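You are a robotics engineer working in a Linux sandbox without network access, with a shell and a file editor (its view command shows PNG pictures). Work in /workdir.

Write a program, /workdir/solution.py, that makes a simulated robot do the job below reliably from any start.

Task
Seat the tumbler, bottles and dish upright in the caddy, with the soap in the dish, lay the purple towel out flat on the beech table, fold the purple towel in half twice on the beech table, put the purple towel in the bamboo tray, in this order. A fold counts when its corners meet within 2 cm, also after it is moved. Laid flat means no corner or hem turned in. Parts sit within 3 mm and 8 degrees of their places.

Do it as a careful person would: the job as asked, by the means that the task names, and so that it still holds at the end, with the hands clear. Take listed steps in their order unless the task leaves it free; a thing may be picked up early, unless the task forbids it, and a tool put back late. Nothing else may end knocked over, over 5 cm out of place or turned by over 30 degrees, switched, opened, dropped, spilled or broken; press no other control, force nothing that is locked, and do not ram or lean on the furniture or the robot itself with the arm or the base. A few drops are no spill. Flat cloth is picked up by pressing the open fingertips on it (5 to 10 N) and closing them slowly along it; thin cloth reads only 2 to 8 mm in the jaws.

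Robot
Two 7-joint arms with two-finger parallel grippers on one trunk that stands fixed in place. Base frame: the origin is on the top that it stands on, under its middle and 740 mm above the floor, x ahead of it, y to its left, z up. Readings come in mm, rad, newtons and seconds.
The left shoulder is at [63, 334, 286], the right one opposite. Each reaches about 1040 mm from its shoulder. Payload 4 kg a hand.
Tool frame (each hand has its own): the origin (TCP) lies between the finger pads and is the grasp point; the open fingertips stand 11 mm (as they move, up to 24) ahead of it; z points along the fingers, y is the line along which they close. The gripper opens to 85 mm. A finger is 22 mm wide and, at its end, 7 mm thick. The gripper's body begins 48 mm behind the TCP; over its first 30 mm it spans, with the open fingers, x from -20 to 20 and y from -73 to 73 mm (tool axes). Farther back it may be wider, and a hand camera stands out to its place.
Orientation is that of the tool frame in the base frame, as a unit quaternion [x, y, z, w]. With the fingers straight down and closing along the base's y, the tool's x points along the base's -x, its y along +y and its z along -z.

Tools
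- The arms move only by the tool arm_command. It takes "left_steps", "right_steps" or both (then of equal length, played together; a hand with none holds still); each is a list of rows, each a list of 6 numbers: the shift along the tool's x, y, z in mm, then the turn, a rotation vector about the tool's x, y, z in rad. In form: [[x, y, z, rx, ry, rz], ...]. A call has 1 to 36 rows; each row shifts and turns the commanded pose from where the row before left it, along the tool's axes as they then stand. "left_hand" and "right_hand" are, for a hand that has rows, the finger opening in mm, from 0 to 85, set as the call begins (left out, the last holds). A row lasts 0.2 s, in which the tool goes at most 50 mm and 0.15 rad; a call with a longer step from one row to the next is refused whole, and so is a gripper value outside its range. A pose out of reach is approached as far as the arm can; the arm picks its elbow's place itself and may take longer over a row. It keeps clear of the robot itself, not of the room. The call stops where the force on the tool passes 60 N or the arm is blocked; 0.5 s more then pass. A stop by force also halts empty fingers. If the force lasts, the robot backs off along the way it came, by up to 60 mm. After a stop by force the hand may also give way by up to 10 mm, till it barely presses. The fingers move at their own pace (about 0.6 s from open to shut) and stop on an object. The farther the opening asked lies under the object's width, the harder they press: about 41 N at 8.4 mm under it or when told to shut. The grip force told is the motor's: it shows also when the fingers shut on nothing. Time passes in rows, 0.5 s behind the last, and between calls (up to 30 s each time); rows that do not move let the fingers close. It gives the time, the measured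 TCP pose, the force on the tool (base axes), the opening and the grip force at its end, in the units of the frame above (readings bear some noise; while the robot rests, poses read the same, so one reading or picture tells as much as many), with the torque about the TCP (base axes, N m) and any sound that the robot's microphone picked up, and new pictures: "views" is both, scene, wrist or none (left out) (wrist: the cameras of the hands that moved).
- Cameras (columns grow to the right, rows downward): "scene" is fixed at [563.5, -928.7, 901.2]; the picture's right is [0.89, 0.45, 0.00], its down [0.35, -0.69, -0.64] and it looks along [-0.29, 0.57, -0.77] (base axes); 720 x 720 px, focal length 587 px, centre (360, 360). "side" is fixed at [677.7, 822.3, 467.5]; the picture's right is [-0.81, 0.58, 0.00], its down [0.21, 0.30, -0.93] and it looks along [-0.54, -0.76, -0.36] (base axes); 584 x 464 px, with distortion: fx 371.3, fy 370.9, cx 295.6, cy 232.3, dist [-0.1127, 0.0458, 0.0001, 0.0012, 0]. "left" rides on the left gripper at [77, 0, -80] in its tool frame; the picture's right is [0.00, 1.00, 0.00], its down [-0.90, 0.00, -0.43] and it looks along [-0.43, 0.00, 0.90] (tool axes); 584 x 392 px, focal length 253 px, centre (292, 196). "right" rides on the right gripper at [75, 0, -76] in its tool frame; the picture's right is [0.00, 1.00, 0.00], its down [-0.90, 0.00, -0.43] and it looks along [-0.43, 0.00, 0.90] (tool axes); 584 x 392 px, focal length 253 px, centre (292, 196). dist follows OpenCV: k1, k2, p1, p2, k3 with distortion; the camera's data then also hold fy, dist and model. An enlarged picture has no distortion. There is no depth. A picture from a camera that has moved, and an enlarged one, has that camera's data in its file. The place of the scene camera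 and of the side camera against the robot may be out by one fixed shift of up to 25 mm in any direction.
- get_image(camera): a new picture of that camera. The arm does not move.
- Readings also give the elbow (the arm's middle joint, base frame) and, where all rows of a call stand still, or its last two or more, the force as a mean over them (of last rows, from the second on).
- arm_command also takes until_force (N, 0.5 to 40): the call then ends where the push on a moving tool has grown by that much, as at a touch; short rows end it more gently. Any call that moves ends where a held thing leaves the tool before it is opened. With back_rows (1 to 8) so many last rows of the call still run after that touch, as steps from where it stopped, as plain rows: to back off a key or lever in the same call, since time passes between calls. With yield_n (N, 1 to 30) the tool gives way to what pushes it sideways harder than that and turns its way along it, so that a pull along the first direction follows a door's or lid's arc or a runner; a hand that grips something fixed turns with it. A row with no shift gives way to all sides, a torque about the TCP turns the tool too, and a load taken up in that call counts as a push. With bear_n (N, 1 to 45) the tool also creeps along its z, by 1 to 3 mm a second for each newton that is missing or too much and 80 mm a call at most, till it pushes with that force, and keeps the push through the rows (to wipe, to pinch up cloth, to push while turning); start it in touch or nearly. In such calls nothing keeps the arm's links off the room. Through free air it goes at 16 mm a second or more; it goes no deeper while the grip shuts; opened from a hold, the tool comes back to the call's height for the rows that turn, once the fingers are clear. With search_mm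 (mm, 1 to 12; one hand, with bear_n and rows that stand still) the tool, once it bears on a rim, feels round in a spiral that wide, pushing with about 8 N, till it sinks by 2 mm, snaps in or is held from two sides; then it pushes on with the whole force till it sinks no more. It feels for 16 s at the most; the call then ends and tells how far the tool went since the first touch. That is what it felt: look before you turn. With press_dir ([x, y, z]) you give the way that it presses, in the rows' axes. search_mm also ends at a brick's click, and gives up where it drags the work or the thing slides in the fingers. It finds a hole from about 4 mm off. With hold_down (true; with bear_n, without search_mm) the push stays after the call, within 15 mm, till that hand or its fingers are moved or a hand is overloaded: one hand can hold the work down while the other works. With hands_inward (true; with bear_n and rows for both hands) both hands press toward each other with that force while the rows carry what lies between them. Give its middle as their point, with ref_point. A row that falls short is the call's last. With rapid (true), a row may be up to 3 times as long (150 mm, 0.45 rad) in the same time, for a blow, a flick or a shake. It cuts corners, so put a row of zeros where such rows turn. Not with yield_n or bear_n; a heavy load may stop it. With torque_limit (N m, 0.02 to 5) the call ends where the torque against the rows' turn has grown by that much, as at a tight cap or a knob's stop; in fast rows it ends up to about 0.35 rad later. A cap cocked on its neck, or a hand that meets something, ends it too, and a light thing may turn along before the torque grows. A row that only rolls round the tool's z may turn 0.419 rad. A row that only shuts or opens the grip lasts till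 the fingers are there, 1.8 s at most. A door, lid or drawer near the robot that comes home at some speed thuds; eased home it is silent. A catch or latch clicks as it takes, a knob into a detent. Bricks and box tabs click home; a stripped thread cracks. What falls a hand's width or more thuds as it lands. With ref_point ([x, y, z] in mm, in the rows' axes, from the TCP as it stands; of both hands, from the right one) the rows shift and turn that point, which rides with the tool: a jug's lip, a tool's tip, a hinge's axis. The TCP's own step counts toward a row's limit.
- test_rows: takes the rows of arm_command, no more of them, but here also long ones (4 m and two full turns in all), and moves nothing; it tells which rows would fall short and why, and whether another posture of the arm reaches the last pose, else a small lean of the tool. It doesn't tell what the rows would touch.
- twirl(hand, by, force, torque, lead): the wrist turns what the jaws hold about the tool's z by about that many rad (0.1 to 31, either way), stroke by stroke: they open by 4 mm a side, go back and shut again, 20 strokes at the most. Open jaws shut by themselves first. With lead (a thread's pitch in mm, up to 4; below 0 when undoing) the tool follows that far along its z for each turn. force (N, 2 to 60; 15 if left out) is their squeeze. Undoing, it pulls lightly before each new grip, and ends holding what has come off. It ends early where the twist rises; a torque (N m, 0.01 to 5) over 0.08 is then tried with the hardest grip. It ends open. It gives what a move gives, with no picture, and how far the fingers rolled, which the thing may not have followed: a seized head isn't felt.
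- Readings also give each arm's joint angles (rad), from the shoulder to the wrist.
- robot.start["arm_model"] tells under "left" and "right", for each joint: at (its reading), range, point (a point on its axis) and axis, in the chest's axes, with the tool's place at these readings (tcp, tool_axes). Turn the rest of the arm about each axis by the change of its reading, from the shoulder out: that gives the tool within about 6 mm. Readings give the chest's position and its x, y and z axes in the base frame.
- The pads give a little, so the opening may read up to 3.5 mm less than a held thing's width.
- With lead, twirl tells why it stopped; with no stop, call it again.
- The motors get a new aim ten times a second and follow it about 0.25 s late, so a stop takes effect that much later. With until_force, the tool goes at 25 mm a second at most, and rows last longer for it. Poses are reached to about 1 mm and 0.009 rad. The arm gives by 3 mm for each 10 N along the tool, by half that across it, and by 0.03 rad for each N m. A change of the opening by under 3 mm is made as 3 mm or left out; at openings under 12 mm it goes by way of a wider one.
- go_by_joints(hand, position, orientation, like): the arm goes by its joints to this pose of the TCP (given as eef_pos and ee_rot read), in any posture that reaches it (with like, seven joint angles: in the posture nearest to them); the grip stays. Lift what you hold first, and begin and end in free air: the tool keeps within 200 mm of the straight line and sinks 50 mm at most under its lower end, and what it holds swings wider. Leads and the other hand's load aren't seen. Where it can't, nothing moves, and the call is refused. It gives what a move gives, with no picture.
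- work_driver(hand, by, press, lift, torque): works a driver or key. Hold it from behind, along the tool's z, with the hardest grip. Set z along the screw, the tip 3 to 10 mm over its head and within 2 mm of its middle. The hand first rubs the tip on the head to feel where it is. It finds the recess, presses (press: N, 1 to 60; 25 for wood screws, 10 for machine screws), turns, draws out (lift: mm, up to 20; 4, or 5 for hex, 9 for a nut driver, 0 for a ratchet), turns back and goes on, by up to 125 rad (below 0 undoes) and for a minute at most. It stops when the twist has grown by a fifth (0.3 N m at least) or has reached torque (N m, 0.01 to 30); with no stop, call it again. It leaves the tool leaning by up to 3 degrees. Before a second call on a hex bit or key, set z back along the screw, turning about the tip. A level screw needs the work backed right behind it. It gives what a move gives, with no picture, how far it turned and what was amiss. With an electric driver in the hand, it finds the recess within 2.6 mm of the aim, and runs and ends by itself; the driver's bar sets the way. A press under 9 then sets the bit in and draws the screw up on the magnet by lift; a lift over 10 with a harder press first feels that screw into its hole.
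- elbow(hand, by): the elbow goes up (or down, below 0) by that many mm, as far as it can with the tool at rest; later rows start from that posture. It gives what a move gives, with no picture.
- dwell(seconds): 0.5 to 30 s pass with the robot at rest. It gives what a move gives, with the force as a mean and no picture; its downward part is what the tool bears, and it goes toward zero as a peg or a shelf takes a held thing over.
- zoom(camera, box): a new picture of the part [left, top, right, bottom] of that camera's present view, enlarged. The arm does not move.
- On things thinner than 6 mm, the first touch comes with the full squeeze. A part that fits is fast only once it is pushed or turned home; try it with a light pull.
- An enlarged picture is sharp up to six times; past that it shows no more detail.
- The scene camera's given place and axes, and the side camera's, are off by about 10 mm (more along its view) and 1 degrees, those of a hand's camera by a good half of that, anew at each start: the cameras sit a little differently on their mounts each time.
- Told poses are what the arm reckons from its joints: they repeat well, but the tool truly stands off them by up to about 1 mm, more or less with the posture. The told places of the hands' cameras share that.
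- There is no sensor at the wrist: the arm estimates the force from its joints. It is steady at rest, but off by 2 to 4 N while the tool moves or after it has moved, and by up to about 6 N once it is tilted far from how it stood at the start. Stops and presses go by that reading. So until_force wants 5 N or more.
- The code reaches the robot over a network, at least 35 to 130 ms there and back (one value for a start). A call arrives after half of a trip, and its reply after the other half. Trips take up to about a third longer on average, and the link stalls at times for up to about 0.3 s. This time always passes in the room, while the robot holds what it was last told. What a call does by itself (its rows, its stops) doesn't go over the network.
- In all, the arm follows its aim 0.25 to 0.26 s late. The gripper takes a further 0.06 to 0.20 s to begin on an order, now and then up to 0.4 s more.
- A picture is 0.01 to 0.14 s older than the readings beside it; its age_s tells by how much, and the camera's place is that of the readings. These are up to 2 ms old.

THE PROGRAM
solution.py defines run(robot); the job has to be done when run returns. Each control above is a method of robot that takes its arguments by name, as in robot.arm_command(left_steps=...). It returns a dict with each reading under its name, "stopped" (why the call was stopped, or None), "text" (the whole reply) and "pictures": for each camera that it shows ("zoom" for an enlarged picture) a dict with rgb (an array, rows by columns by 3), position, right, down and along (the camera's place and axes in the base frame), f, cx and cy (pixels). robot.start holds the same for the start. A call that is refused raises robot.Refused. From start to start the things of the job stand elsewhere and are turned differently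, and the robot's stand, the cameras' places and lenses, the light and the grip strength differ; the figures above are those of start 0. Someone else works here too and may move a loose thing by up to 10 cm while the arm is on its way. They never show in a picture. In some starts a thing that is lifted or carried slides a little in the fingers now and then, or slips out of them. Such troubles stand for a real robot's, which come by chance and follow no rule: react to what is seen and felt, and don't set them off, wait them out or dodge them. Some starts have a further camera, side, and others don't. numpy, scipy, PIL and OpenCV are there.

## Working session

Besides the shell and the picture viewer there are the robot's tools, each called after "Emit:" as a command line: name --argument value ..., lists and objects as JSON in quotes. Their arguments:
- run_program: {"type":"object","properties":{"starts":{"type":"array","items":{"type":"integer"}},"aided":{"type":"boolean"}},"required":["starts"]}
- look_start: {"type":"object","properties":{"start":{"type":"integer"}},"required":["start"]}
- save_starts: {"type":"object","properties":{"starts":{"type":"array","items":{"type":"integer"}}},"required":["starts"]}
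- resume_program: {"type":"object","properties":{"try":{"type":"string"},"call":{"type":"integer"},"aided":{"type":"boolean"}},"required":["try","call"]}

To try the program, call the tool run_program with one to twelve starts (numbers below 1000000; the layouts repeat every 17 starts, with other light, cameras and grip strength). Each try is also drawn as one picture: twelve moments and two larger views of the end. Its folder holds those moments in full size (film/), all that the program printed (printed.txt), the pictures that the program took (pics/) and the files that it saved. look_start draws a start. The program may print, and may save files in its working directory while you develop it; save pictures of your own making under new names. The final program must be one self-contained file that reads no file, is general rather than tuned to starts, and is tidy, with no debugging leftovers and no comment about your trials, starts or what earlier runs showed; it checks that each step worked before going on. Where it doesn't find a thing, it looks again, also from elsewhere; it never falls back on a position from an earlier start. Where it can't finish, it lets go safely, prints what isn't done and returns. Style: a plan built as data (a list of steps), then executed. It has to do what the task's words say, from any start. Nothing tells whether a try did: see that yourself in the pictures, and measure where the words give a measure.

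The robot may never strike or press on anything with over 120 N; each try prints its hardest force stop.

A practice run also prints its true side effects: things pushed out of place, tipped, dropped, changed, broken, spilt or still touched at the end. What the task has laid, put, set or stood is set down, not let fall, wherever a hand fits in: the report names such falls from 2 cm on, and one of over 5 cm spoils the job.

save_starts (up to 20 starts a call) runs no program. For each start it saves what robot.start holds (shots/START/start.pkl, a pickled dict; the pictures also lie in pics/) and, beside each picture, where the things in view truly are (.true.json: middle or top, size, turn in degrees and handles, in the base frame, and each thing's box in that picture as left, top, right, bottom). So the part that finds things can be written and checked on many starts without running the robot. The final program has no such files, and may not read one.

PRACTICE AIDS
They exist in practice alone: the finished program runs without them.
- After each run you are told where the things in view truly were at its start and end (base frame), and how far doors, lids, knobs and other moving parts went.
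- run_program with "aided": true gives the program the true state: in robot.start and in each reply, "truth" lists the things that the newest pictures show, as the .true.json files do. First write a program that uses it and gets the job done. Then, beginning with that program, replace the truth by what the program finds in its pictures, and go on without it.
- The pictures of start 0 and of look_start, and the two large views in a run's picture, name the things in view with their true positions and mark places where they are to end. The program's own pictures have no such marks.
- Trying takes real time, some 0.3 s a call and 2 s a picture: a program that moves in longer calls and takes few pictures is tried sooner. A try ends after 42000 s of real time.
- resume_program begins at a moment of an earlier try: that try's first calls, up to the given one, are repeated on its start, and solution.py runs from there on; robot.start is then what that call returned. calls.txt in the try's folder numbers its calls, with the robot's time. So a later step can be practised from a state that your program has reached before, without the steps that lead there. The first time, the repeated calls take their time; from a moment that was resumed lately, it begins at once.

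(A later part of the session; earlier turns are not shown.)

```bash
cd /workdir; sed -n 420,790p dev/p3_towel.py; cat dev/p4_plan.py; cat dev/x25.py
```

```text
        self.expect(*self.spot)
        holding = [hand for hand in HANDS if self.holds(hand)]
        if holding and max(arms.position(hand)[2] for hand in holding) > 90:
            self.withdraw(set(HANDS) - set(holding))
            aside = min(130, length(arms.position(LEFT) - arms.position(RIGHT)) / 2) * (len(holding) - 1)
            self.expect(370, self.middle)
            with suppress(Trouble):
                arms.move({hand: [arms.reachable(hand, (370, self.middle + aside * SIDE[hand], z), 180 + 90 * SIDE[hand] * (aside > 0))
                                  for z in (420, 70)] for hand in holding}, step=35)
        if holding:
            arms.grip({hand: 60 for hand in holding})
        self.withdraw(HANDS)

    # ---- from a heap to a towel folded along its diagonal

    def hang_from(self, outline):
        """One hand pinches the towel and holds it up: a heap at another end at each try, a folded towel
        by its top layer where the corners meet. Returns that hand."""
        arms = self.arms
        way, inset, height, opening = (225, 70, 18, TOP_LAYER_OPENING) if self.folds else (137 * self.hangs, 40, 12, PINCH_OPENING)
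        self.hangs, self.lays, self.folds = self.hangs + (not self.folds), 0, 0
        spots = {index: outline.points[index] + inset * outline.inward(index) for index in range(0, len(outline.points), 3)}
        free = [index for index, spot in spots.items() if self.is_free(spot, 40) or self.within_tray(spot, 48)]
        if not free:
            raise Trouble('no part of the towel lies free')
        index = max(free, key=lambda i: outline.points[i] @ direction(way))
        hand = LEFT if length(spots[index] - SHOULDER[LEFT][:2]) < 690 else RIGHT
        yaw = easier_yaw(hand, spots[index], bearing(outline.inward(index)))
        floor, top = (TRAY_FLOOR, 480) if self.within_tray(spots[index], 0) else (0, 330)
        self.park_both()
        self.pinch({hand: [arms.reachable(hand, (*spots[index], z + floor), yaw, direction(yaw), ahead=FINGERTIP)
                           for z in (180, 60, height)]}, opening)
        self.carry({hand: [arms.at_height(hand, top), level(hand, (HANG_X, HANG_Y, HANG_HEIGHT), 180)]}, rest=4)
        return hand

    def take_tip(self, hand):
        """Takes the lowest tip of the towel that hangs from the other hand, and returns the distance between the grips."""
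        arms, holder, side = self.arms, OTHER[hand], SIDE[hand]

        def sight(shift):
            arms.move({hand: level(hand, (HANG_X + shift, HANG_Y + 190 * side, TIP_HEIGHT + 55), 0)},
                      openings={hand: WIDE_OPEN}, rest=1)
            view = arms.view(hand)
            return view.origin, tip_ray(view, 270)

        for swing in (0, 0, 35, 35, -35, -35):
            if swing:
                self.carry({holder: level(holder, arms.position(holder), 180, swing=swing)}, rest=8)
            origin, ray = sight(0)
            rise = TIP_HEIGHT - origin[2] - ray[2] * (HANG_Y - origin[1]) / ray[1]
            lift = np.clip(arms.position(holder)[2] + (max(rise, -130) if rise < 25 else rise + 30), 470, HANG_HEIGHT + 40)
            self.carry({holder: level(holder, (HANG_X, HANG_Y, lift), 180, swing=swing)}, rest=2)
            if rise < -130 and lift > 470:
                continue
            tip, miss = meeting_point(*map(np.array, zip(sight(-80), sight(80))))
            if miss > 12 or length(tip - (HANG_X, HANG_Y, TIP_HEIGHT)) > 150 or tip[2] < 200:
                continue
            arms.move({hand: [level(hand, tip + (0, back * side, 0), 0) for back in (110, 50, -5)]}, step=30)
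            arms.grip({hand: 0})
            if self.holds(hand):
                return length(arms.position(hand) - arms.position(holder))
        raise Trouble('the hanging tip was not caught')

    def hand_over(self, hand, distance):
        """Both hands hold the towel: this one takes it up, and the other lets go."""
        arms, other, aside = self.arms, OTHER[hand], max(60., 0.25 * distance)
        self.carry({hand: [level(hand, (HANG_X, HANG_Y + aside * SIDE[hand], 520), 90),
                           level(hand, (HANG_X, HANG_Y, HANG_HEIGHT), 180)],
                    other: [level(other, (HANG_X, HANG_Y + aside * SIDE[other], 520), 90),
                            level(other, (HANG_X, HANG_Y + 1.6 * aside * SIDE[other], HANG_HEIGHT - 0.65 * distance), 0, 70)]})
        arms.grip({other: WIDE_OPEN})
        arms.move({other: arms.pose(other)._replace(position=arms.position(other) - 50 * arms.axes(other)[:, 2])}, rest=3)

    def lay_diagonal(self, distance):
        """The hands hold opposite corners: the towel is drawn out and laid down doubled, which bares a short edge."""
        arms, angle = self.arms, 72
        line, ahead = direction(angle), direction(angle - 90)
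        yaws = {LEFT: angle + 180, RIGHT: angle + 40}
        end = np.array([400, max(self.low + 80, -260)])
        self.carry({hand: arms.reachable(hand, (400, -20 + 0.36 * distance * SIDE[hand], 480), yaws[hand],
                                         lean=np.array([0., -35. * SIDE[hand]])) for hand in HANDS})

        def places(*stations):
            return {RIGHT: [arms.reachable(RIGHT, (*(end - back * ahead), z), yaws[RIGHT]) for back, z in stations],
                    LEFT: [arms.reachable(LEFT, (*(end - back * ahead + (distance - 8) * line), max(z, 70)), yaws[LEFT])
                           for back, z in stations]}
        self.carry(places((200, 420), (280, 350)), rest=3)
        self.carry(places((280, 290), (240, 235), (110, 110), (0, 42)))
        self.release([LEFT])

    def lay_by_ear(self):
        """The right hand holds a corner of the doubled towel: the left takes the next one, and they lay the towel out."""
        arms, held = self.arms, self.arms.position(RIGHT)[:2]
        arms.move({LEFT: arms.reachable(LEFT, (*(held + (-90, 270)), 260), 270)}, openings={LEFT: WIDE_OPEN})
        outline = Outline(arms.view(LEFT))
        ears = [corner for corner in outline.corners(70, 110)
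                if 140 < length(corner.point - held) < TOWEL_SHORT + 10 and self.is_free(corner.point, 40)]
        if not ears:
            raise Trouble('no corner lies next to the held one')
        ear = min(ears, key=lambda corner: corner.point[0])
        along, inward = sorted(ear.sides, key=lambda side: side @ (ear.point - held))
        point, hang = ear.point + 16 * along + HEM_INSET * inward, TOWEL_LONG - 50
        plan = self.plan_hold([point, point + 250 * along], 82, from_the_front(hang, FLAT_REAR + 45, self.flat_y), holding=RIGHT)
        for leg, hand in product(plan[1:], HANDS):      # the pinch lies farther down the towel than the other grip
            leg[hand] = [offset(pose, -20 * SIDE[hand] * min(pose.position[2] / hang, 1) * UP) for pose in leg[hand]]
        notch = outline.straight_run(ear.index, 1 if inward is ear.sides[0] else -1, 5.)
        NOTE('seams', outline.seam(notch, unit(held - notch)) * 1000, outline.seam(notch, inward) * 1000)
        if plan and outline.seam(notch, unit(held - notch)) > 3 * outline.seam(notch, inward):
            # The corner is the lower layer's, so the long edge would hang folded in; turning the hands swings it open.
            for hand, spin in ((LEFT, 33), (RIGHT, -60)):
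                above, place = plan[1][hand][1], (TABLE_FRONT - 40, self.flat_y) + 121 * SIDE[hand] * direction(115)
                plan[1][hand][2:2] = 6 * [arms.reachable(hand, (*place, above.position[2]), above.yaw + spin)]
        self.drape(plan, (-10, 0), holding=RIGHT)

    def open_up(self, outline):
        """A hanging towel ends in a corner, and one that hangs from a corner ends in the opposite one."""
        hand = OTHER[self.hang_from(outline)]
        distance = self.take_tip(hand)
        for _ in range(5):
            self.hand_over(hand, distance)
            hand = OTHER[hand]
            distance = self.take_tip(hand)
            if distance > 495 and hand == LEFT:
                self.lay_diagonal(distance)
                return self.lay_by_ear()
        raise Trouble('no two opposite corners were caught')

    # ---- two hands side by side

    def abreast(self, stations, span, flips, tip=(0., 0.), pinching=False):
        """Paths for the fingertips of both hands; a station is the place midway and the bearing from right to left."""
        paths = {hand: [] for hand in HANDS}
        for point, height, angle in stations:
            line = direction(angle)
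            for spread in range(0, 31, 5):
                poses = {hand: self.arms.reachable(hand, (*(point + SIDE[hand] * span / 2 * line), height),
                                                   angle + flips[hand], line if pinching else None,
                                                   tip - SIDE[hand] * spread * line, FINGERTIP) for hand in HANDS}
                if arms_gap(poses) > 15:
                    break
            else:
                raise Trouble('the hands would touch')
            for hand, pose in poses.items():
                paths[hand].append(pose._replace(position=pose.position + 11 * np.sin(np.radians(length(pose.lean))) * UP))
        return paths

    def plan_abreast(self, span, *legs, holding=None):
        """Paths for legs of stations, each with its lean, with the hands turned as suits them best; empty if none do."""
        plans = []
        for flips in ({LEFT: a, RIGHT: b + 20 * (holding == RIGHT)} for a, b in product((0, 180), repeat=2)):
            try:
                paths = [self.abreast(stations, span - 3 * (n > 0), flips, tip, n == 0) for n, (stations, tip) in enumerate(legs)]
            except Trouble:
                continue
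            if holding and abs(wrap(paths[0][holding][0].yaw - self.arms.pose(holding).yaw)) > 90:
                continue
            poses = {hand: [pose for path in paths for pose in path[hand]] for hand in HANDS}
            twist = np.abs(np.unwrap([[last_joint(hand, p) for p in poses[hand]] for hand in HANDS], period=360)).max()
            if twist < 160:
                plans.append((twist / 10 + sum(length(path[hand][-1].lean) for path in paths for hand in HANDS), paths))
        return min(plans, key=lambda plan: plan[0], default=(0, []))[1]

    def plan_hold(self, points, final, legs, thickness=CLOTH, holding=None, lift=100, tip=UPRIGHT):
        """Plans to pinch the towel across the line through two points and to carry it along legs of places;
        `final` is then the bearing from the right hand to the left."""
        first = final + wrap(2 * (bearing(points[1] - points[0]) - final)) / 2
        middle = np.mean(points, axis=0)
        legs = [([(np.array(place[:2]), place[2], final) for place in places], UPRIGHT) for places in legs]
        legs[0][0][:0] = [(middle, lift, first)] if lift else []
        down = [(middle, z, first) for z in (200, 50, thickness - 1)]
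        return self.plan_abreast(length(points[1] - points[0]), (down, tip), *legs, holding=holding)

    def take(self, plan, holding=None, **pinching):
        """Carries out the first two legs of a plan: the pinch and the lift."""
        if not plan:
            raise Trouble('the hands cannot take this hold')
        if not holding:
            self.park_both()
        self.pinch({hand: path for hand, path in plan[0].items() if hand != holding}, **pinching)
        self.carry(plan[1], rest=3)

    def drape(self, plan, follow, **taking):
        self.take(plan, **taking)
        self.carry(plan[2], step=30)
        self.release(HANDS, PINCH_OPENING + 10, follow)

    # ---- laying flat

    def hem_points(self, outline, edge):
        """The places nearest to an edge's ends where both fingers land on cloth that lies on the table."""
        along, inward, points = unit(edge.end - edge.start), -edge.outward, []
        for end, way in ((edge.start, along), (edge.end, -along)):
            for distance in range(16, 130, 4):
                rim = outline.points[np.argmin(length(outline.points - end - distance * way)
                                               + 3 * np.abs((outline.points - end) @ way - distance))]
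                point = rim + HEM_INSET * inward
                fingers = [point + k * PINCH_OPENING / 2 * inward for k in (-1, 1)]
                if outline.depth(fingers[1]) > 12 and all(self.is_free(f, 0) for f in fingers):
                    points.append(point)
                    break
        return points if len(points) == 2 and length(points[1] - points[0]) > 165 else None

    def plan_lay(self, points, edge):
        """Plans to hang the towel from a short edge and lay it out along x, with that hem hanging over the table's front."""
        along = unit(edge.end - edge.start)
        y = self.flat_y + np.sign(along[1]) * ((np.mean(points, axis=0) - (edge.start + edge.end) / 2) @ along)
        hang = TOWEL_LONG - HEM_INSET - PINCH_OPENING / 2
        return self.plan_hold(points, 90, with_a_sweep(hang, (115, max(y, -80)), (TABLE_FRONT + 20, y)))

    def unfold(self):
        """Pinches only the top layer of the halved towel, at its hem, and lays the towel out again."""
        edge = Edge(*(self.look_at_corner(index, 2 * CLOTH)[0] for index in (3, 0)), True)
        along, inward = unit(edge.end - edge.start), -edge.outward
        points = np.array([edge.start + 22 * along, edge.end - 22 * along]) + 40 * inward
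        self.folds, self.lays = 0, 1
        self.expect(330, self.flat_y)
        self.drape(self.plan_lay(points, edge), (30, 0), opening=TOP_LAYER_OPENING)

    def draw_back(self, edge):
        """Presses two fingertips on the towel near its rear edge and slides it into its place."""
        arms, along = self.arms, unit(edge.start - edge.end)
        down, back = {}, {}
        for hand in HANDS:
            start = (edge.start + edge.end) / 2 - 35 * across(along) + 100 * SIDE[hand] * along
            end = np.array([FLAT_REAR + 35, self.flat_y + 100 * SIDE[hand]])
            last = arms.reachable(hand, (*end, CLOTH + 4), 180, lean=np.array([-15., 0.]), ahead=FINGERTIP)
            down[hand] = [last._replace(position=last.position + (*(start - end), rise)) for rise in (150, 40, 2)]
            back[hand] = np.r_[end - start, 0]
        self.park_both()
        arms.move(down, openings={hand: 0 for hand in HANDS})
        arms.grip({hand: 0 for hand in HANDS}, rows=2, bear_n=8)
        arms.move({hand: arms.pose(hand)._replace(position=arms.position(hand) + back[hand]) for hand in HANDS},
                  step=10, bear_n=8)
        self.rise(HANDS)

    def spread(self):
        """Brings the towel a stage nearer to lying flat, by the means that suits how it lies."""
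        outline = self.outline()
        edges = [edge for edge in outline.edges() if edge.size < TOWEL_SHORT + 25 and outline.area > 90000]
        NOTE('edges', *[(e.start.round().tolist(), e.end.round().tolist(), e.whole) for e in edges])
        self.slack += 0.2
        if self.folds == 1 and outline.is_oblong(HALVED, 35):
            return self.unfold()
        self.expect(330, self.flat_y)
        self.folds *= outline.area < 55000
        for edge in edges:
            if (edge.whole and edge.outward[0] < -0.9 and max(edge.start[0], edge.end[0]) > FLAT_REAR + 12
                    and outline.points[:, 0].max() > TABLE_FRONT + 5):
                return self.draw_back(edge)
        for edge in sorted(edges, key=lambda e: -2 * e.whole - e.size / 1000 - 1.2 * e.outward[0]):
            points = self.lays < 2 and self.hem_points(outline, edge)
            plan = points and self.plan_lay(points, edge)
            if plan:
                self.lays += 1
                return self.drape(plan, (30, 0))
        return self.open_up(outline)

    def is_flat(self):
        outline = self.outline()
        return (outline.is_oblong((TOWEL_LONG, TOWEL_SHORT - 3), 7 + self.slack)
                and outline.points[:, 0].max() < TABLE_FRONT + 12)

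    # ---- folding

    def fold_over(self, fold, pull=(0., 0.)):
        """Pinches an edge, draws the towel along by `pull`, and lays the edge where the opposite one is then seen."""
        arms, height = self.arms, fold.layers * CLOTH
        outline = self.outline(height)
        near, far = outline.quadrangle()[[fold.near, fold.far], :]
        way, line = unit(np.mean(far - near, axis=0)), unit(far[1] - far[0])
        points, goals, drawn = near + np.dot(fold.grips, (way, line)), far + np.dot(fold.aims, (-way, line)), pull - DRAWN * way
        start, end = points.mean(axis=0) + pull, goals.mean(axis=0) + drawn
        crease, radius = (start + end) / 2, length(end - start) / 2
        arc = [(*(crease - share * radius * np.cos(angle) * way), share * radius * np.sin(angle) + rise)
               for angle, share, rise in zip(np.radians([30, 60, 90, 120, 150, 180]), fold.fullness,
                                             np.linspace(2 * height, 11 * fold.layers + 12, 6))]
        plan = self.plan_hold(points, bearing(line), (arc[:3], arc[3:]), height, lift=0, tip=2.5 * fold.layers * way)
        self.expect(*(crease + radius * way * 0.65))
        self.take(plan, opening=fold.opening, force=PINCH_FORCE + fold.layers - 1)
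        rim = outline.points[(outline.points - far[1]) @ way > -45]
        moved = track(rim[::3], drawn, [Outline(arms.view(hand), height) for hand in HANDS])
        shifts = {hand: np.r_[goal - fingertip(plan[2][hand][-1])[:2], 0] for hand, goal in zip((RIGHT, LEFT), moved(goals))}
        NOTE('far', *moved(far), 'shifts', *shifts.values())
        self.carry({hand: [offset(pose, shifts[hand]) for pose in plan[2][hand]] for hand in HANDS}, step=20)
        self.folds, self.lays = fold.layers, 0
        self.brush_open(way, {LEFT: 11 * fold.layers + 1, RIGHT: 15 * fold.layers - 3})

    def brush_open(self, way, tops):
        """Lets go of the hem that the pinch has turned up, and turns it down like a page with the shut fingers."""
        arms = self.arms
        arms.grip({hand: PINCH_OPENING for hand in HANDS}, rows=2)
        poses = arms.poses()

        def stroke(*stations):
            return {hand: [arms.reachable(hand, (*(fingertip(pose)[:2] + ahead * way), tops[hand] + rise), pose.yaw,
                                          lean=pose.lean, ahead=FINGERTIP)
                           for ahead, rise in stations] for hand, pose in poses.items()}
        arms.move(stroke((0, 47), (-33, 47)), step=25)
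        LOOK(arms)
        arms.grip({hand: 0 for hand in HANDS})
        arms.move(stroke((-33, 1), (-5, 1), (25, 8), (50, 11), (85, 7)), step=10)
        LOOK(arms)
        self.rise(HANDS)

    def fold_lengthwise(self):
        """Folds the front half back, after drawing the towel so far forward that the fold comes to lie near the table's edge."""
        rear = self.outline().quadrangle()[[0, 3]].mean(axis=0)
        self.fold_over(FIRST_FOLD, (TABLE_FRONT - HALVED[0] - DRAWN - 30, self.fold_y) - rear)

    def look_at_corner(self, index, height):
        """Looks straight down on a corner of the folded towel, numbered as in its quadrangle."""
        if index not in self.corners:
            arms, corners = self.arms, self.outline(height).quadrangle()
            corner, sides = corners[index], unit(corners[[(index + 1) % 4, index - 1]] - corners[index])
            hand, lean = self.onlooker(corners.mean(axis=0)), np.array([0., 12.])
            place = np.r_[corner, 330] - tool_axes(270, lean) @ arms.lenses[hand].origin
            arms.move({hand: arms.reachable(hand, place, 270, lean=lean), OTHER[hand]: self.park(OTHER[hand])},
                      openings={hand: WIDE_OPEN}, rest=1)
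            view = arms.view(hand, lifted(corner + (30 + 50 * CUBE[:, :2]) @ sides, height))
            self.corners[index] = layer_corners(view, corner, sides, height)
            NOTE('corner', index, corner, self.corners[index][0])
        return self.corners[index]

    def corners_meet(self, index, height):
        corners = self.look_at_corner(index, height)
        return length(corners[:, None] - corners).max() < CORNERS_APART

    def is_halved(self):
        outline = self.outline(2 * CLOTH)
        return (outline.is_oblong(HALVED, 16 + self.slack) and outline.points[:, 1].max() < self.high - 28
                and all(self.corners_meet(index, 2 * CLOTH) for index in (0, 3)))

    def fold_across(self):
        self.fold_over(SECOND_FOLD)

    def is_quartered(self):
        return self.outline(3 * CLOTH).is_oblong(QUARTERED, 15 + self.slack) and self.corners_meet(0, 4 * CLOTH)

    # ---- into the tray

    def put_in(self):
        """Pinches the folded towel along its last fold, and draws it down into the tray with its hems trailing."""
        arms, (middle, along, sizes) = self.arms, self.outline(4 * CLOTH).rectangle()
        self.park_both()
        self.find_tray()
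        centre, axis, aside = self.tray.position[:2], self.tray.axes[:2, 0], self.tray.axes[:2, 1]
        points = middle + (sizes[1] / 2 - 55 - STACK_SLIDE) * across(along) + np.outer((-85, 85), along)
        legs = [[(*(centre + y * aside), z) for y, z in leg] for leg in ([(-62, 105)], [(-56, 78), (-36, 56), (-8, 36), (7, 23)])]
        plans = (self.plan_hold(points, bearing(sign * axis), legs, 4 * CLOTH + 2) for sign in (1, -1))
        plan = next(filter(None, plans), [])
        self.expect(*middle)
        self.take(plan, opening=STACK_OPENING, force=PINCH_FORCE + 3, slide=np.r_[-STACK_SLIDE * across(along), 0])
        self.expect(*centre)
        self.carry(plan[2], step=10)
        for opening, shift, drop in ((0, 0, 0), (40, 11, 2), (60, 10, 4), (STACK_OPENING, 9, 7)):   # draws out what was pinched up
            with suppress(Slip):
                arms.move({hand: offset(arms.pose(hand), (*(shift * aside), -drop)) for hand in HANDS}, step=6, rest=2,
                          openings={hand: opening for hand in HANDS}, bear_n=PINCH_FORCE + 4)
        self.rise(HANDS)

    def is_in_tray(self):
        outline = self.outline(TRAY_FLOOR + 3 * CLOTH)
        NOTE('in tray', *outline.rectangle(), outline.area)
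        return (self.within_tray(outline.points, -4) and np.abs(outline.rectangle()[2] - QUARTERED).max() < 40
                and self.corners_meet(0, TRAY_FLOOR + 4 * CLOTH))


# ---------------------------------------------------------------- the plan

# A step of the job. `is_done` checks its result, and `recover` frees the hands after trouble. A step that
# `builds_on` the one before needs that one's result to hold when it is tried again.
Step = namedtuple('Step', 'name act is_done recover tries builds_on', defaults=[False])
SETBACKS = (Trouble, ArithmeticError, LookupError, ValueError, cv2.error)     # the others come of useless pictures
CALIBRATION_SPOTS = {RIGHT: np.array([350., -480., 380.]), LEFT: np.array([380., 60., 380.])}


def make_plan(arms):
    caddy, towel = CaddyWork(arms), TowelWork(arms)
    return [
        Step('calibrate the hand cameras', partial(arms.calibrate, CALIBRATION_SPOTS), arms.is_calibrated, arms.lift_clear, 3),
        Step('find the caddy and its parts', caddy.measure_up, caddy.is_measured, arms.lift_clear, 3),
        *[Step(f'seat part {count} of 6 in the caddy', caddy.seat_next, partial(caddy.has_seated, count), caddy.recover, 8)
          for count in range(1, 7)],
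        Step('find the tray', lambda: towel.mark_out(caddy.caddy), towel.has_lane, arms.lift_clear, 3),
        Step('lay the towel out flat', towel.spread, towel.is_flat, towel.put_down, 30),
        Step('fold the towel in half', towel.fold_lengthwise, towel.is_halved, towel.put_down, 8, builds_on=True),
        Step('fold the towel in half again', towel.fold_across, towel.is_quartered, towel.put_down, 8, builds_on=True),
        Step('put the towel in the tray', towel.put_in, towel.is_in_tray, towel.put_down, 6, builds_on=True),
        Step('free the view of the caddy', towel.park_both, towel.is_parked, arms.lift_clear, 3),
        Step('see that the parts still sit in the caddy', caddy.look_over, partial(caddy.has_seated, 6), caddy.recover, 4),
        Step('take the hands clear', towel.park_both, towel.is_parked, arms.lift_clear, 3)]


def holds(step):
    try:
        return step.is_done()
    except SETBACKS as trouble:
        print(f'Check of "{step.name}": {trouble}')
        return False


def execute(plan):
    """Carries out the steps, each till its check holds. Returns those that could not be done."""
    index, tries = 0, Counter()
    while index < len(plan) and tries[index] < plan[index].tries:
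        step = plan[index]
        tries[index] += 1
        try:
            step.act()
        except SETBACKS as trouble:
            print(f'Step "{step.name}": {trouble}')
            NOTE('TROUBLE', trouble)
            with suppress(*SETBACKS):
                step.recover()
        if holds(step):
            index += 1
            continue
        while plan[index].builds_on and not holds(plan[index - 1]):
            index -= 1
    return plan[index:]


def run(robot):
    arms = Arms(robot)
    undone = execute(make_plan(arms))
    if undone:
        arms.lift_clear()
        print('Not done: ' + '; '.join(step.name for step in undone) + '.')
    else:
        print('The job is done.')

ARMS = []
KINDS = {'caddy': CADDY, 'tumbler': TUMBLER, 'bottle': BOTTLE, 'dish': DISH, 'soap': SOAP}
def show(a):
    if isinstance(a, Thing):
        T = [t for t in ARMS[0].state.get('truth') or [] if t['name'].split()[-1] == a.kind.name and 'centre' in t] if ARMS else []
        s = f"{a.kind.name[:4]}{a.middle.round().astype(int).tolist()}t{a.tilt:.1f}".replace(' ', '')
        if T:
            t = min(T, key=lambda t: length(t['centre'] - a.middle)); e = a.middle - t['centre']
            s += f"/{t['tilt']} e({e[0]:.1f},{e[1]:.1f},{e[2]:.1f})"
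            if a.kind.size[0] != a.kind.size[1]: s += f"y{wrap(2 * (bearing(a.axes[:, 1]) - t['yaw'])) / 2:.1f}"
        return s
    if isinstance(a, Transfer): return f"{a.part.kind.name} c{a.cost:.0f} to {a.seat.middle.round()} t{a.seat.tilt:.0f} lean {length(a.pick.lean):.0f}/{length(a.place.lean):.0f} yaw {a.pick.yaw:.0f}/{a.place.yaw:.0f} h{a.height}"
    return str(a.round(1)) if isinstance(a, np.ndarray) else f'{a:.2f}' if isinstance(a, float) else str(a)
def NOTE(*a):
    log('   #', *[show(x) for x in a])
    if a[0] == 'TROUBLE':
        if not isinstance(a[1], Trouble): log(traceback.format_exc())
        scene(ARMS[0])
def scene(arms): arms.call('get_image', camera='scene')
def side(arms):
    try: arms.call('get_image', camera='side')
    except Trouble: pass
def LOOK(arms): side(arms)
_carry = TowelWork.carry
def carry(self, paths, **k):
    _carry(self, paths, **k)
    if 'put_in' in callers(): side(self.arms)
TowelWork.carry = carry
_tt = TowelWork.take_tip
def take_tip(self, hand):
    d = _tt(self, hand); log('TIP', hand, round(d)); return d
TowelWork.take_tip = take_tip
def named(name):
    f = getattr(TowelWork, name)
    def g(self, *a, **k):
        if callers()[-1] == 'spread': print(name, end=' ')
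        return f(self, *a, **k)
    setattr(TowelWork, name, g)
for n in ('open_up', 'drape', 'draw_back', 'unfold'): named(n)
def gaps(arms):
    if not own(arms): return [0, 0, 0]
    c = np.array(own(arms)[0], float); d = lambda i, j: int(round(length(c[i, :2] - c[j, :2])))
    return [d(0, 1), d(2, 3), max(d(0, 2), d(0, 3), d(1, 2), d(1, 3))]
def setup(robot):
    arms = Arms(robot); ARMS[:] = [arms]; w = TowelWork(arms); cd = truth(arms, 'caddy')[0]
    return arms, w, Thing(CADDY, np.r_[cd['centre'][:2], 6.], turn((0, 0, cd['yaw'] + 90)))
class Enough(BaseException): pass
ORDER = {}
LIMIT, LAST = [720], ['']
def checked(name, tag):
    f = getattr(TowelWork, name)
    def g(self):
        ok = f(self); t = gaps(self.arms)
        if tag == 'RECT': log(tag, ok, self.outline().rectangle(), int(self.outline().area), own(self.arms)); return ok
        seen = [round(length(c[:, None] - c).max(), 1) for c in self.corners.values()]
        log(tag, ok, own(self.arms), t, seen)
        if LAST[0] == tag: print(tag, ok, t[:2] if tag == 'FOLD1' else max(t), *seen, end='; ')
        return ok
    setattr(TowelWork, name, g)
for n, tag in (('is_flat', 'RECT'), ('is_halved', 'FOLD1'), ('is_quartered', 'FOLD2'), ('is_in_tray', 'TRAY')): checked(n, tag)
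_open = TowelWork.open_up
def open_up(self, outline):
    if self.arms.state['time'] > LIMIT[0]: raise Enough
    return _open(self, outline)
TowelWork.open_up = open_up
_plan = make_plan
def make_plan(arms):
    ARMS[:] = [arms]
    def wrapped(step):
        def act():
            if arms.state['time'] > LIMIT[0] + 250: raise Enough
            SHOW_TOWEL[0] = 'towel' in step.name; log('STEP', step.name, round(arms.state['time']))
            LAST[0] = {'half': 'FOLD1', 'again': 'FOLD2', 'tray': 'TRAY'}.get(step.name.split()[-1])
            if step.name == 'find the tray': print('caddy done at', round(arms.state['time']))
            step.act()
        return step._replace(act=act)
    return [wrapped(s) for s in _plan(arms)]
_run = run
def run(robot):
    try: _run(robot); print('t', round(ARMS[0].state['time']))
    except Enough: print('out of time')
    except Exception as t: log('FAIL', traceback.format_exc()); print('failed', str(t)[:80])
```

```bash
cd /workdir; cat dev/x23.py; cat dev/dbg.py; cat dev/mk.py; cat dev/final.py; cat /tmp/f3.py
```

```text
ARMS = []
KINDS = {'caddy': CADDY, 'tumbler': TUMBLER, 'bottle': BOTTLE, 'dish': DISH, 'soap': SOAP}
def show(a):
    if isinstance(a, Thing):
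        T = [t for t in ARMS[0].state.get('truth') or [] if t['name'].split()[-1] == a.kind.name and 'centre' in t] if ARMS else []
        s = f"{a.kind.name[:4]}{a.middle.round().astype(int).tolist()}t{a.tilt:.1f}".replace(' ', '')
        if T:
            t = min(T, key=lambda t: length(t['centre'] - a.middle)); e = a.middle - t['centre']
            s += f"/{t['tilt']} e({e[0]:.1f},{e[1]:.1f},{e[2]:.1f})"
            if a.kind.size[0] != a.kind.size[1]: s += f"y{wrap(2 * (bearing(a.axes[:, 1]) - t['yaw'])) / 2:.1f}"
        return s
    if isinstance(a, Transfer): return f"{a.part.kind.name} c{a.cost:.0f} to {a.seat.middle.round()} t{a.seat.tilt:.0f} lean {length(a.pick.lean):.0f}/{length(a.place.lean):.0f} yaw {a.pick.yaw:.0f}/{a.place.yaw:.0f} h{a.height}"
    return str(a.round(1)) if isinstance(a, np.ndarray) else f'{a:.2f}' if isinstance(a, float) else str(a)
def NOTE(*a):
    log('   #', *[show(x) for x in a])
    if a[0] == 'TROUBLE':
        if not isinstance(a[1], Trouble): log(traceback.format_exc())
        scene(ARMS[0])
def scene(arms): arms.call('get_image', camera='scene')
def side(arms):
    try: arms.call('get_image', camera='side')
    except Trouble: pass
def LOOK(arms): side(arms)
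_carry = TowelWork.carry
def carry(self, paths, **k):
    _carry(self, paths, **k)
    if 'put_in' in callers(): side(self.arms)
TowelWork.carry = carry
_tt = TowelWork.take_tip
def take_tip(self, hand):
    d = _tt(self, hand); log('TIP', hand, round(d)); return d
TowelWork.take_tip = take_tip
def named(name):
    f = getattr(TowelWork, name)
    def g(self, *a, **k):
        if callers()[-1] == 'spread': print(name, end=' ')
        return f(self, *a, **k)
    setattr(TowelWork, name, g)
for n in ('open_up', 'drape', 'draw_back', 'unfold'): named(n)
def gaps(arms):
    if not own(arms): return [0, 0, 0]
    c = np.array(own(arms)[0], float); d = lambda i, j: int(round(length(c[i, :2] - c[j, :2])))
    return [d(0, 1), d(2, 3), max(d(0, 2), d(0, 3), d(1, 2), d(1, 3))]
def setup(robot):
    arms = Arms(robot); ARMS[:] = [arms]; w = TowelWork(arms); cd = truth(arms, 'caddy')[0]
    return arms, w, Thing(CADDY, np.r_[cd['centre'][:2], 6.], turn((0, 0, cd['yaw'] + 90)))
def closeup(w): pass
class Enough(BaseException): pass
ORDER = {}
LIMIT, PASS, SEEN, VARIANT = [640], [30], Counter(), [0]
def checked(name, tag):
    f = getattr(TowelWork, name)
    def g(self):
        ok = f(self); t = gaps(self.arms); worst = max(t[:2]) if tag == 'FOLD1' else max(t)
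        if tag == 'RECT': log(tag, ok, self.outline().rectangle(), int(self.outline().area), own(self.arms)); return ok
        if LAST[0] != tag: return False if LAST[0] == 'again' else ok
        SEEN[tag] += 1
        log(tag, ok, own(self.arms), t, self.spreads); print(tag, ok, t, [round(x) for x in self.spreads.values()], end='; ')
        if tag == 'TRAY' and self.arms.state['time'] < LIMIT[0] - 130 or tag == 'FOLD1' and SEEN[tag] == 1 and VARIANT[0] % 2 == 0:
            LAST[0] = 'again'; return False
        if tag == 'TRAY': raise Enough
        return ok or 0 < worst < PASS[0] and (tag != 'FOLD1' or t[2] > 250)
    setattr(TowelWork, name, g)
LAST = ['']
for n, tag in (('is_flat', 'RECT'), ('is_halved', 'FOLD1'), ('is_quartered', 'FOLD2'), ('is_in_tray', 'TRAY')): checked(n, tag)
def run(robot):
    arms, w, caddy = setup(robot)
    VARIANT[0] = ORDER.get(tuple(int(x) for x in caddy.position[:2]), 0)
    def wrapped(step, tag):
        def act():
            global STACK_SLIDE
            if arms.state['time'] > LIMIT[0] + 30 * (tag == 'TRAY'): raise Enough
            STACK_SLIDE = (36., 48.)[(VARIANT[0] // 2 + SEEN['TRAY']) % 2]
            LAST[0] = tag; log('STEP', step.name, round(arms.state['time']), STACK_SLIDE)
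            if tag == 'TRAY': print('slide', STACK_SLIDE, end=' ')
            step.act()
        return step._replace(act=act)
    try:
        arms.calibrate(CALIBRATION_SPOTS); w.mark_out(caddy)
        execute([wrapped(s, tag) for s, tag in zip([
            Step('flat', w.spread, w.is_flat, w.put_down, 30), Step('fold 1', w.fold_lengthwise, w.is_halved, w.put_down, 8, True),
            Step('fold 2', w.fold_across, w.is_quartered, w.put_down, 8, True), Step('tray', w.put_in, w.is_in_tray, w.put_down, 6, True)],
            ('RECT', 'FOLD1', 'FOLD2', 'TRAY'))])
    except Enough: print('end', round(arms.state['time']))
    except Exception as t: log('FAIL', traceback.format_exc()); print('failed', str(t)[:80])

# ======== development overlay
import sys, time, pickle, traceback
np.set_printoptions(precision=1, suppress=True, linewidth=200)
LOG = open('log.txt', 'w'); T0 = time.time(); COUNT = [0]
def log(*a): print(*a, file=LOG, flush=True)
def truth(arms, name): return [t for t in arms.state.get('truth') or [] if name in t['name']]
def own(arms):
    t = [t for t in truth(arms, 'towel') if 'own_corners' in t]
    return (np.array(t[0]['own_corners']).astype(int).tolist(), t[0]['lies_open']) if t else ''
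def callers():
    f = sys._getframe(2); out = []
    while f and f.f_code.co_name != 'run':
        if f.f_code.co_name not in ('move', 'call', 'grip', 'view', 'carry', '<dictcomp>', '<listcomp>', '<lambda>'): out.append(f.f_code.co_name)
        f = f.f_back
    return out[::-1]
_call = Arms.call
def call(self, name, **k):
    r = _call(self, name, **k); COUNT[0] += 1; who = callers(); self.tag = f"{COUNT[0]:03d}_" + '_'.join(who[-2:])
    if name in ('get_image', 'zoom'):
        p = list(r['pictures'].values())[0]
        pickle.dump(dict(p, camera=k['camera'], fix={h: l.fix for h, l in self.lenses.items()}, colour=self.table_colour, truth=r.get('truth'), last={k: v for k, v in self.state.items() if k not in ('pictures', 'arm_model')}), open(self.tag + '.pkl', 'wb'))
        cv2.imwrite(self.tag + '.png', p['rgb'][:, :, ::-1]); log(self.tag, 'PIC', k['camera'])
    else:
        hs = [h for h in HANDS if h + '_steps' in k or k.get('hand') == h]
        log(self.tag, f"t{r['time']:.0f}", *[f"{h[0].upper()}{self.position(h).round().astype(int).tolist()}w{self.opening(h):.1f}F{length(self.force(h)):.0f}" for h in hs],
            str(own(self)).replace(' ', '') if SHOW_TOWEL[0] else '', ('STOP ' + r['stopped'][:90]) if r.get('stopped') else '', r.get('sound') or '')
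    return r
Arms.call = call
SHOW_TOWEL = [True]
def box(c, s, yaw): return np.array(c[:2]) + np.array([[i * s[0] / 2, j * s[1] / 2] for i in (-1, 1) for j in (-1, 1)]) @ turn([0, 0, yaw])[:2, :2].T
def true_lane(arms):
    c, r = truth(arms, 'caddy')[0], truth(arms, 'tray')[0]
    return box(c['centre'], c['size'], c['yaw'])[:, 1].max(), box(r['top'], (200, 300), r['yaw'])[:, 1].min(), r
# python3 dev/mk.py xNN start... : builds solution.py, with ORDER = variant index by caddy position
import sys,json,glob
src=''.join(open('/workdir/dev/'+f+'.py').read() for f in ('p1_core','p2a_see','p2_caddy','p3_towel','p4_plan','dbg',sys.argv[1]))
O={}
for i,k in enumerate(sys.argv[2:]):
    c=[t for t in json.load(open(glob.glob(f'/workdir/shots/{int(k)%17}/pics/*scene.true.json')[0]))['things'] if 'caddy' in t['name']][0]
    O[tuple(int(x) for x in c['centre'][:2])]=i
open('/workdir/solution.py','w').write(src.replace('ORDER = {}','ORDER = '+repr(O)))
# python3 dev/final.py : builds the final solution.py, without development hooks
import re
src=''.join(open('/workdir/dev/'+f+'.py').read() for f in ('p1_core','p2a_see','p2_caddy','p3_towel','p4_plan'))
src=re.sub(r'(?m)^(def NOTE.*|def SPOIL.*|DEBUG = None)\n','',src)
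src=src.replace("reply = arms.call('arm_command', right_steps=[[0.] * 6], bear_n=8","arms.call('arm_command', right_steps=[[0.] * 6], bear_n=8")
src=''.join(l for l in src.splitlines(True) if not re.match(r'\s*(NOTE\(|LOOK\(|goal = SPOIL\(|if DEBUG)',l))
src=re.sub(r'\n+(# -{20,} )',r'\n\n\n\1',src)
assert not re.search(r'NOTE|SPOIL|DEBUG|LOOK\(',src)
compile(src,'solution.py','exec'); open('/workdir/solution.py','w').write(src)
print(len(src.splitlines()),'lines, longest',max(map(len,src.splitlines())))
# one line per fold cycle: fold-1 offsets, fold-2 offsets, tray offsets
import sys,re,numpy as np
get=lambda l: np.array(eval(re.search(r'\(\[\[.*\]\]',l).group(0)[1:]),float)
f=lambda v:'(%3.0f,%3.0f)'%tuple(v[:2])
for run in sys.argv[1:]:
    L=open(run+'/log.txt').read().split('\n'); s=None; stage=0
    for k,l in enumerate(L+['RECT']):
        if l.startswith('RECT'):
            if stage: print(s)
            stage=0
            if '[[' in l: c=get(l); m=c.mean(0); o=np.argsort(np.arctan2(c[:,1]-m[1],c[:,0]-m[0]))
        elif l.startswith('FOLD1') and stage==0 and '[[' in l:
            c=get(l)[o]; stage=1; s=f"{run:12} F1 r{f(c[1]-c[0])} l{f(c[2]-c[3])}"
        elif l.startswith('FOLD2') and stage==1 and '[[' in l:
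            c=get(l)[o]; stage=2; D=np.linalg.norm(c[:,None,:2]-c[:,:2],axis=2).max(); s+=f" | F2 21{f(c[1]-c[0])} 34{f(c[2]-c[3])} 41{f(c[3]-c[0])} {D:3.0f}"
        elif l.startswith('TRAY') and stage==2 and '[[' in l:
            c=get(l)[o]; stage=3; D=np.linalg.norm(c[:,None,:2]-c[:,:2],axis=2).max(); s+=f" | T 21{f(c[1]-c[0])} 34{f(c[2]-c[3])} 41{f(c[3]-c[0])} {D:3.0f}"
```

```bash
cd /workdir
ls -d runs/02[1237]_* | tr '\n' ' '; echo; python3 /tmp/f3.py runs/021_* runs/022_* runs/023_* runs/027_* 2>&1 | sed 's/runs\///'
```

```text
runs/021_start0 runs/021_start1 runs/021_start11 runs/021_start3 runs/021_start5 runs/021_start8 runs/022_start17 runs/022_start18 runs/022_start19 runs/022_start20 runs/022_start21 runs/022_start22 runs/023_start23 runs/023_start24 runs/023_start25 runs/023_start26 runs/023_start27 runs/023_start28 runs/027_start18 runs/027_start40 runs/027_start41 runs/027_start42 runs/027_start43 runs/027_start44 
021_start0 F1 r(  6, -7) l( -2,-16) | F2 21(  7, -8) 34(  1,-15) 41( 11,  6)  15 | T 21(  6, -8) 34(  1,-19) 41( 11, 10)  19
021_start11 F1 r( 14,-10) l( -4,-18) | F2 21( 14,-13) 34(  5,-17) 41(  8,  6)  20 | T 21( 14,-12) 34( 10,-17) 41(  3,-10)  30
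021_start3 F1 r( 23, -7) l( -4,-15) | F2 21( 21, -5) 34(  2,-15) 41(  7, 13)  23 | T 21( 22, -5) 34(  5,-15) 41(  5, 16)  27
021_start8 F1 r( 16, -8) l(  8,-19) | F2 21( 13,-17) 34(  5, -8) 41(  6,  0)  21 | T 21( 15,  6) 34( 19,-13) 41( -4, 27)  28
022_start17 F1 r( -5, -6) l( -9,-12) | F2 21( -4, -8) 34(  0,-17) 41(  0,  2)  17 | T 21(  0, -4) 34( -3,-15) 41(  2, 10)  15
022_start19 F1 r(  5,-10) l(-20,-21) | F2 21(  5, -8) 34(-15,-17) 41( 15,  8)  23 | T 21(  2, -2) 34(-10,-19) 41( 11, 15)  21
022_start20 F1 r(  5, -5) l( -6, -9) | F2 21(  6, -7) 34( -2,-17) 41( -5,  7)  18 | T 21(  6, -4) 34(  0,-18) 41( -7, 15)  23
022_start22 F1 r(-10, 10) l( -2, -6) | F2 21( -9,  8) 34( -1,-26) 41(-12, 28)  30
023_start23 F1 r( 18,-13) l(-11,-19)
023_start24 F1 r( -1,-12) l( -3,-17) | F2 21( -2, -7) 34(  0,-19) 41( -1, 12)  19 | T 21(  0, -2) 34(  5,-22) 41( -4, 19)  23
023_start24 F1 r(  3, -6) l(  3,-11) | F2 21(  4, -7) 34( -4,-16) 41(  1,  6)  16 | T 21(  7, -2) 34( -2,-13) 41(  1, 11)  14
023_start25 F1 r(  1, -9) l( -7,-12)
023_start26 F1 r( -4, -6) l( -6, -8) | F2 21( -5, -3) 34( -8,-21) 41(  0, 16)  22 | T 21( -5,  1) 34( -6,-16) 41( -1, 15)  17
023_start26 F1 r(  7,-13) l( -2,-22)
023_start27 F1 r( -3,-10) l( -3,-19)
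023_start28 F1 r(  2,-10) l( -3,-17) | F2 21(  3,-10) 34(  0,-14) 41( -1,  3)  14 | T 21(  3, -2) 34(  3,-17) 41( -1, 13)  17
027_start18 F1 r( -8,-15) l(-10,-20)
027_start41 F1 r( 10,-10) l( 16,-12) | F2 21(  6,-11) 34(  4,-22) 41( -1, 12)  24
027_start42 F1 r( -5,-10) l( -7,-17)
027_start43 F1 r( -4,-11) l( -6,-15) | F2 21( -2, -9) 34( -4,-19) 41(  0,  9)  19 | T 21( -1, -2) 34( -1,-19) 41( -1, 15)  19
```

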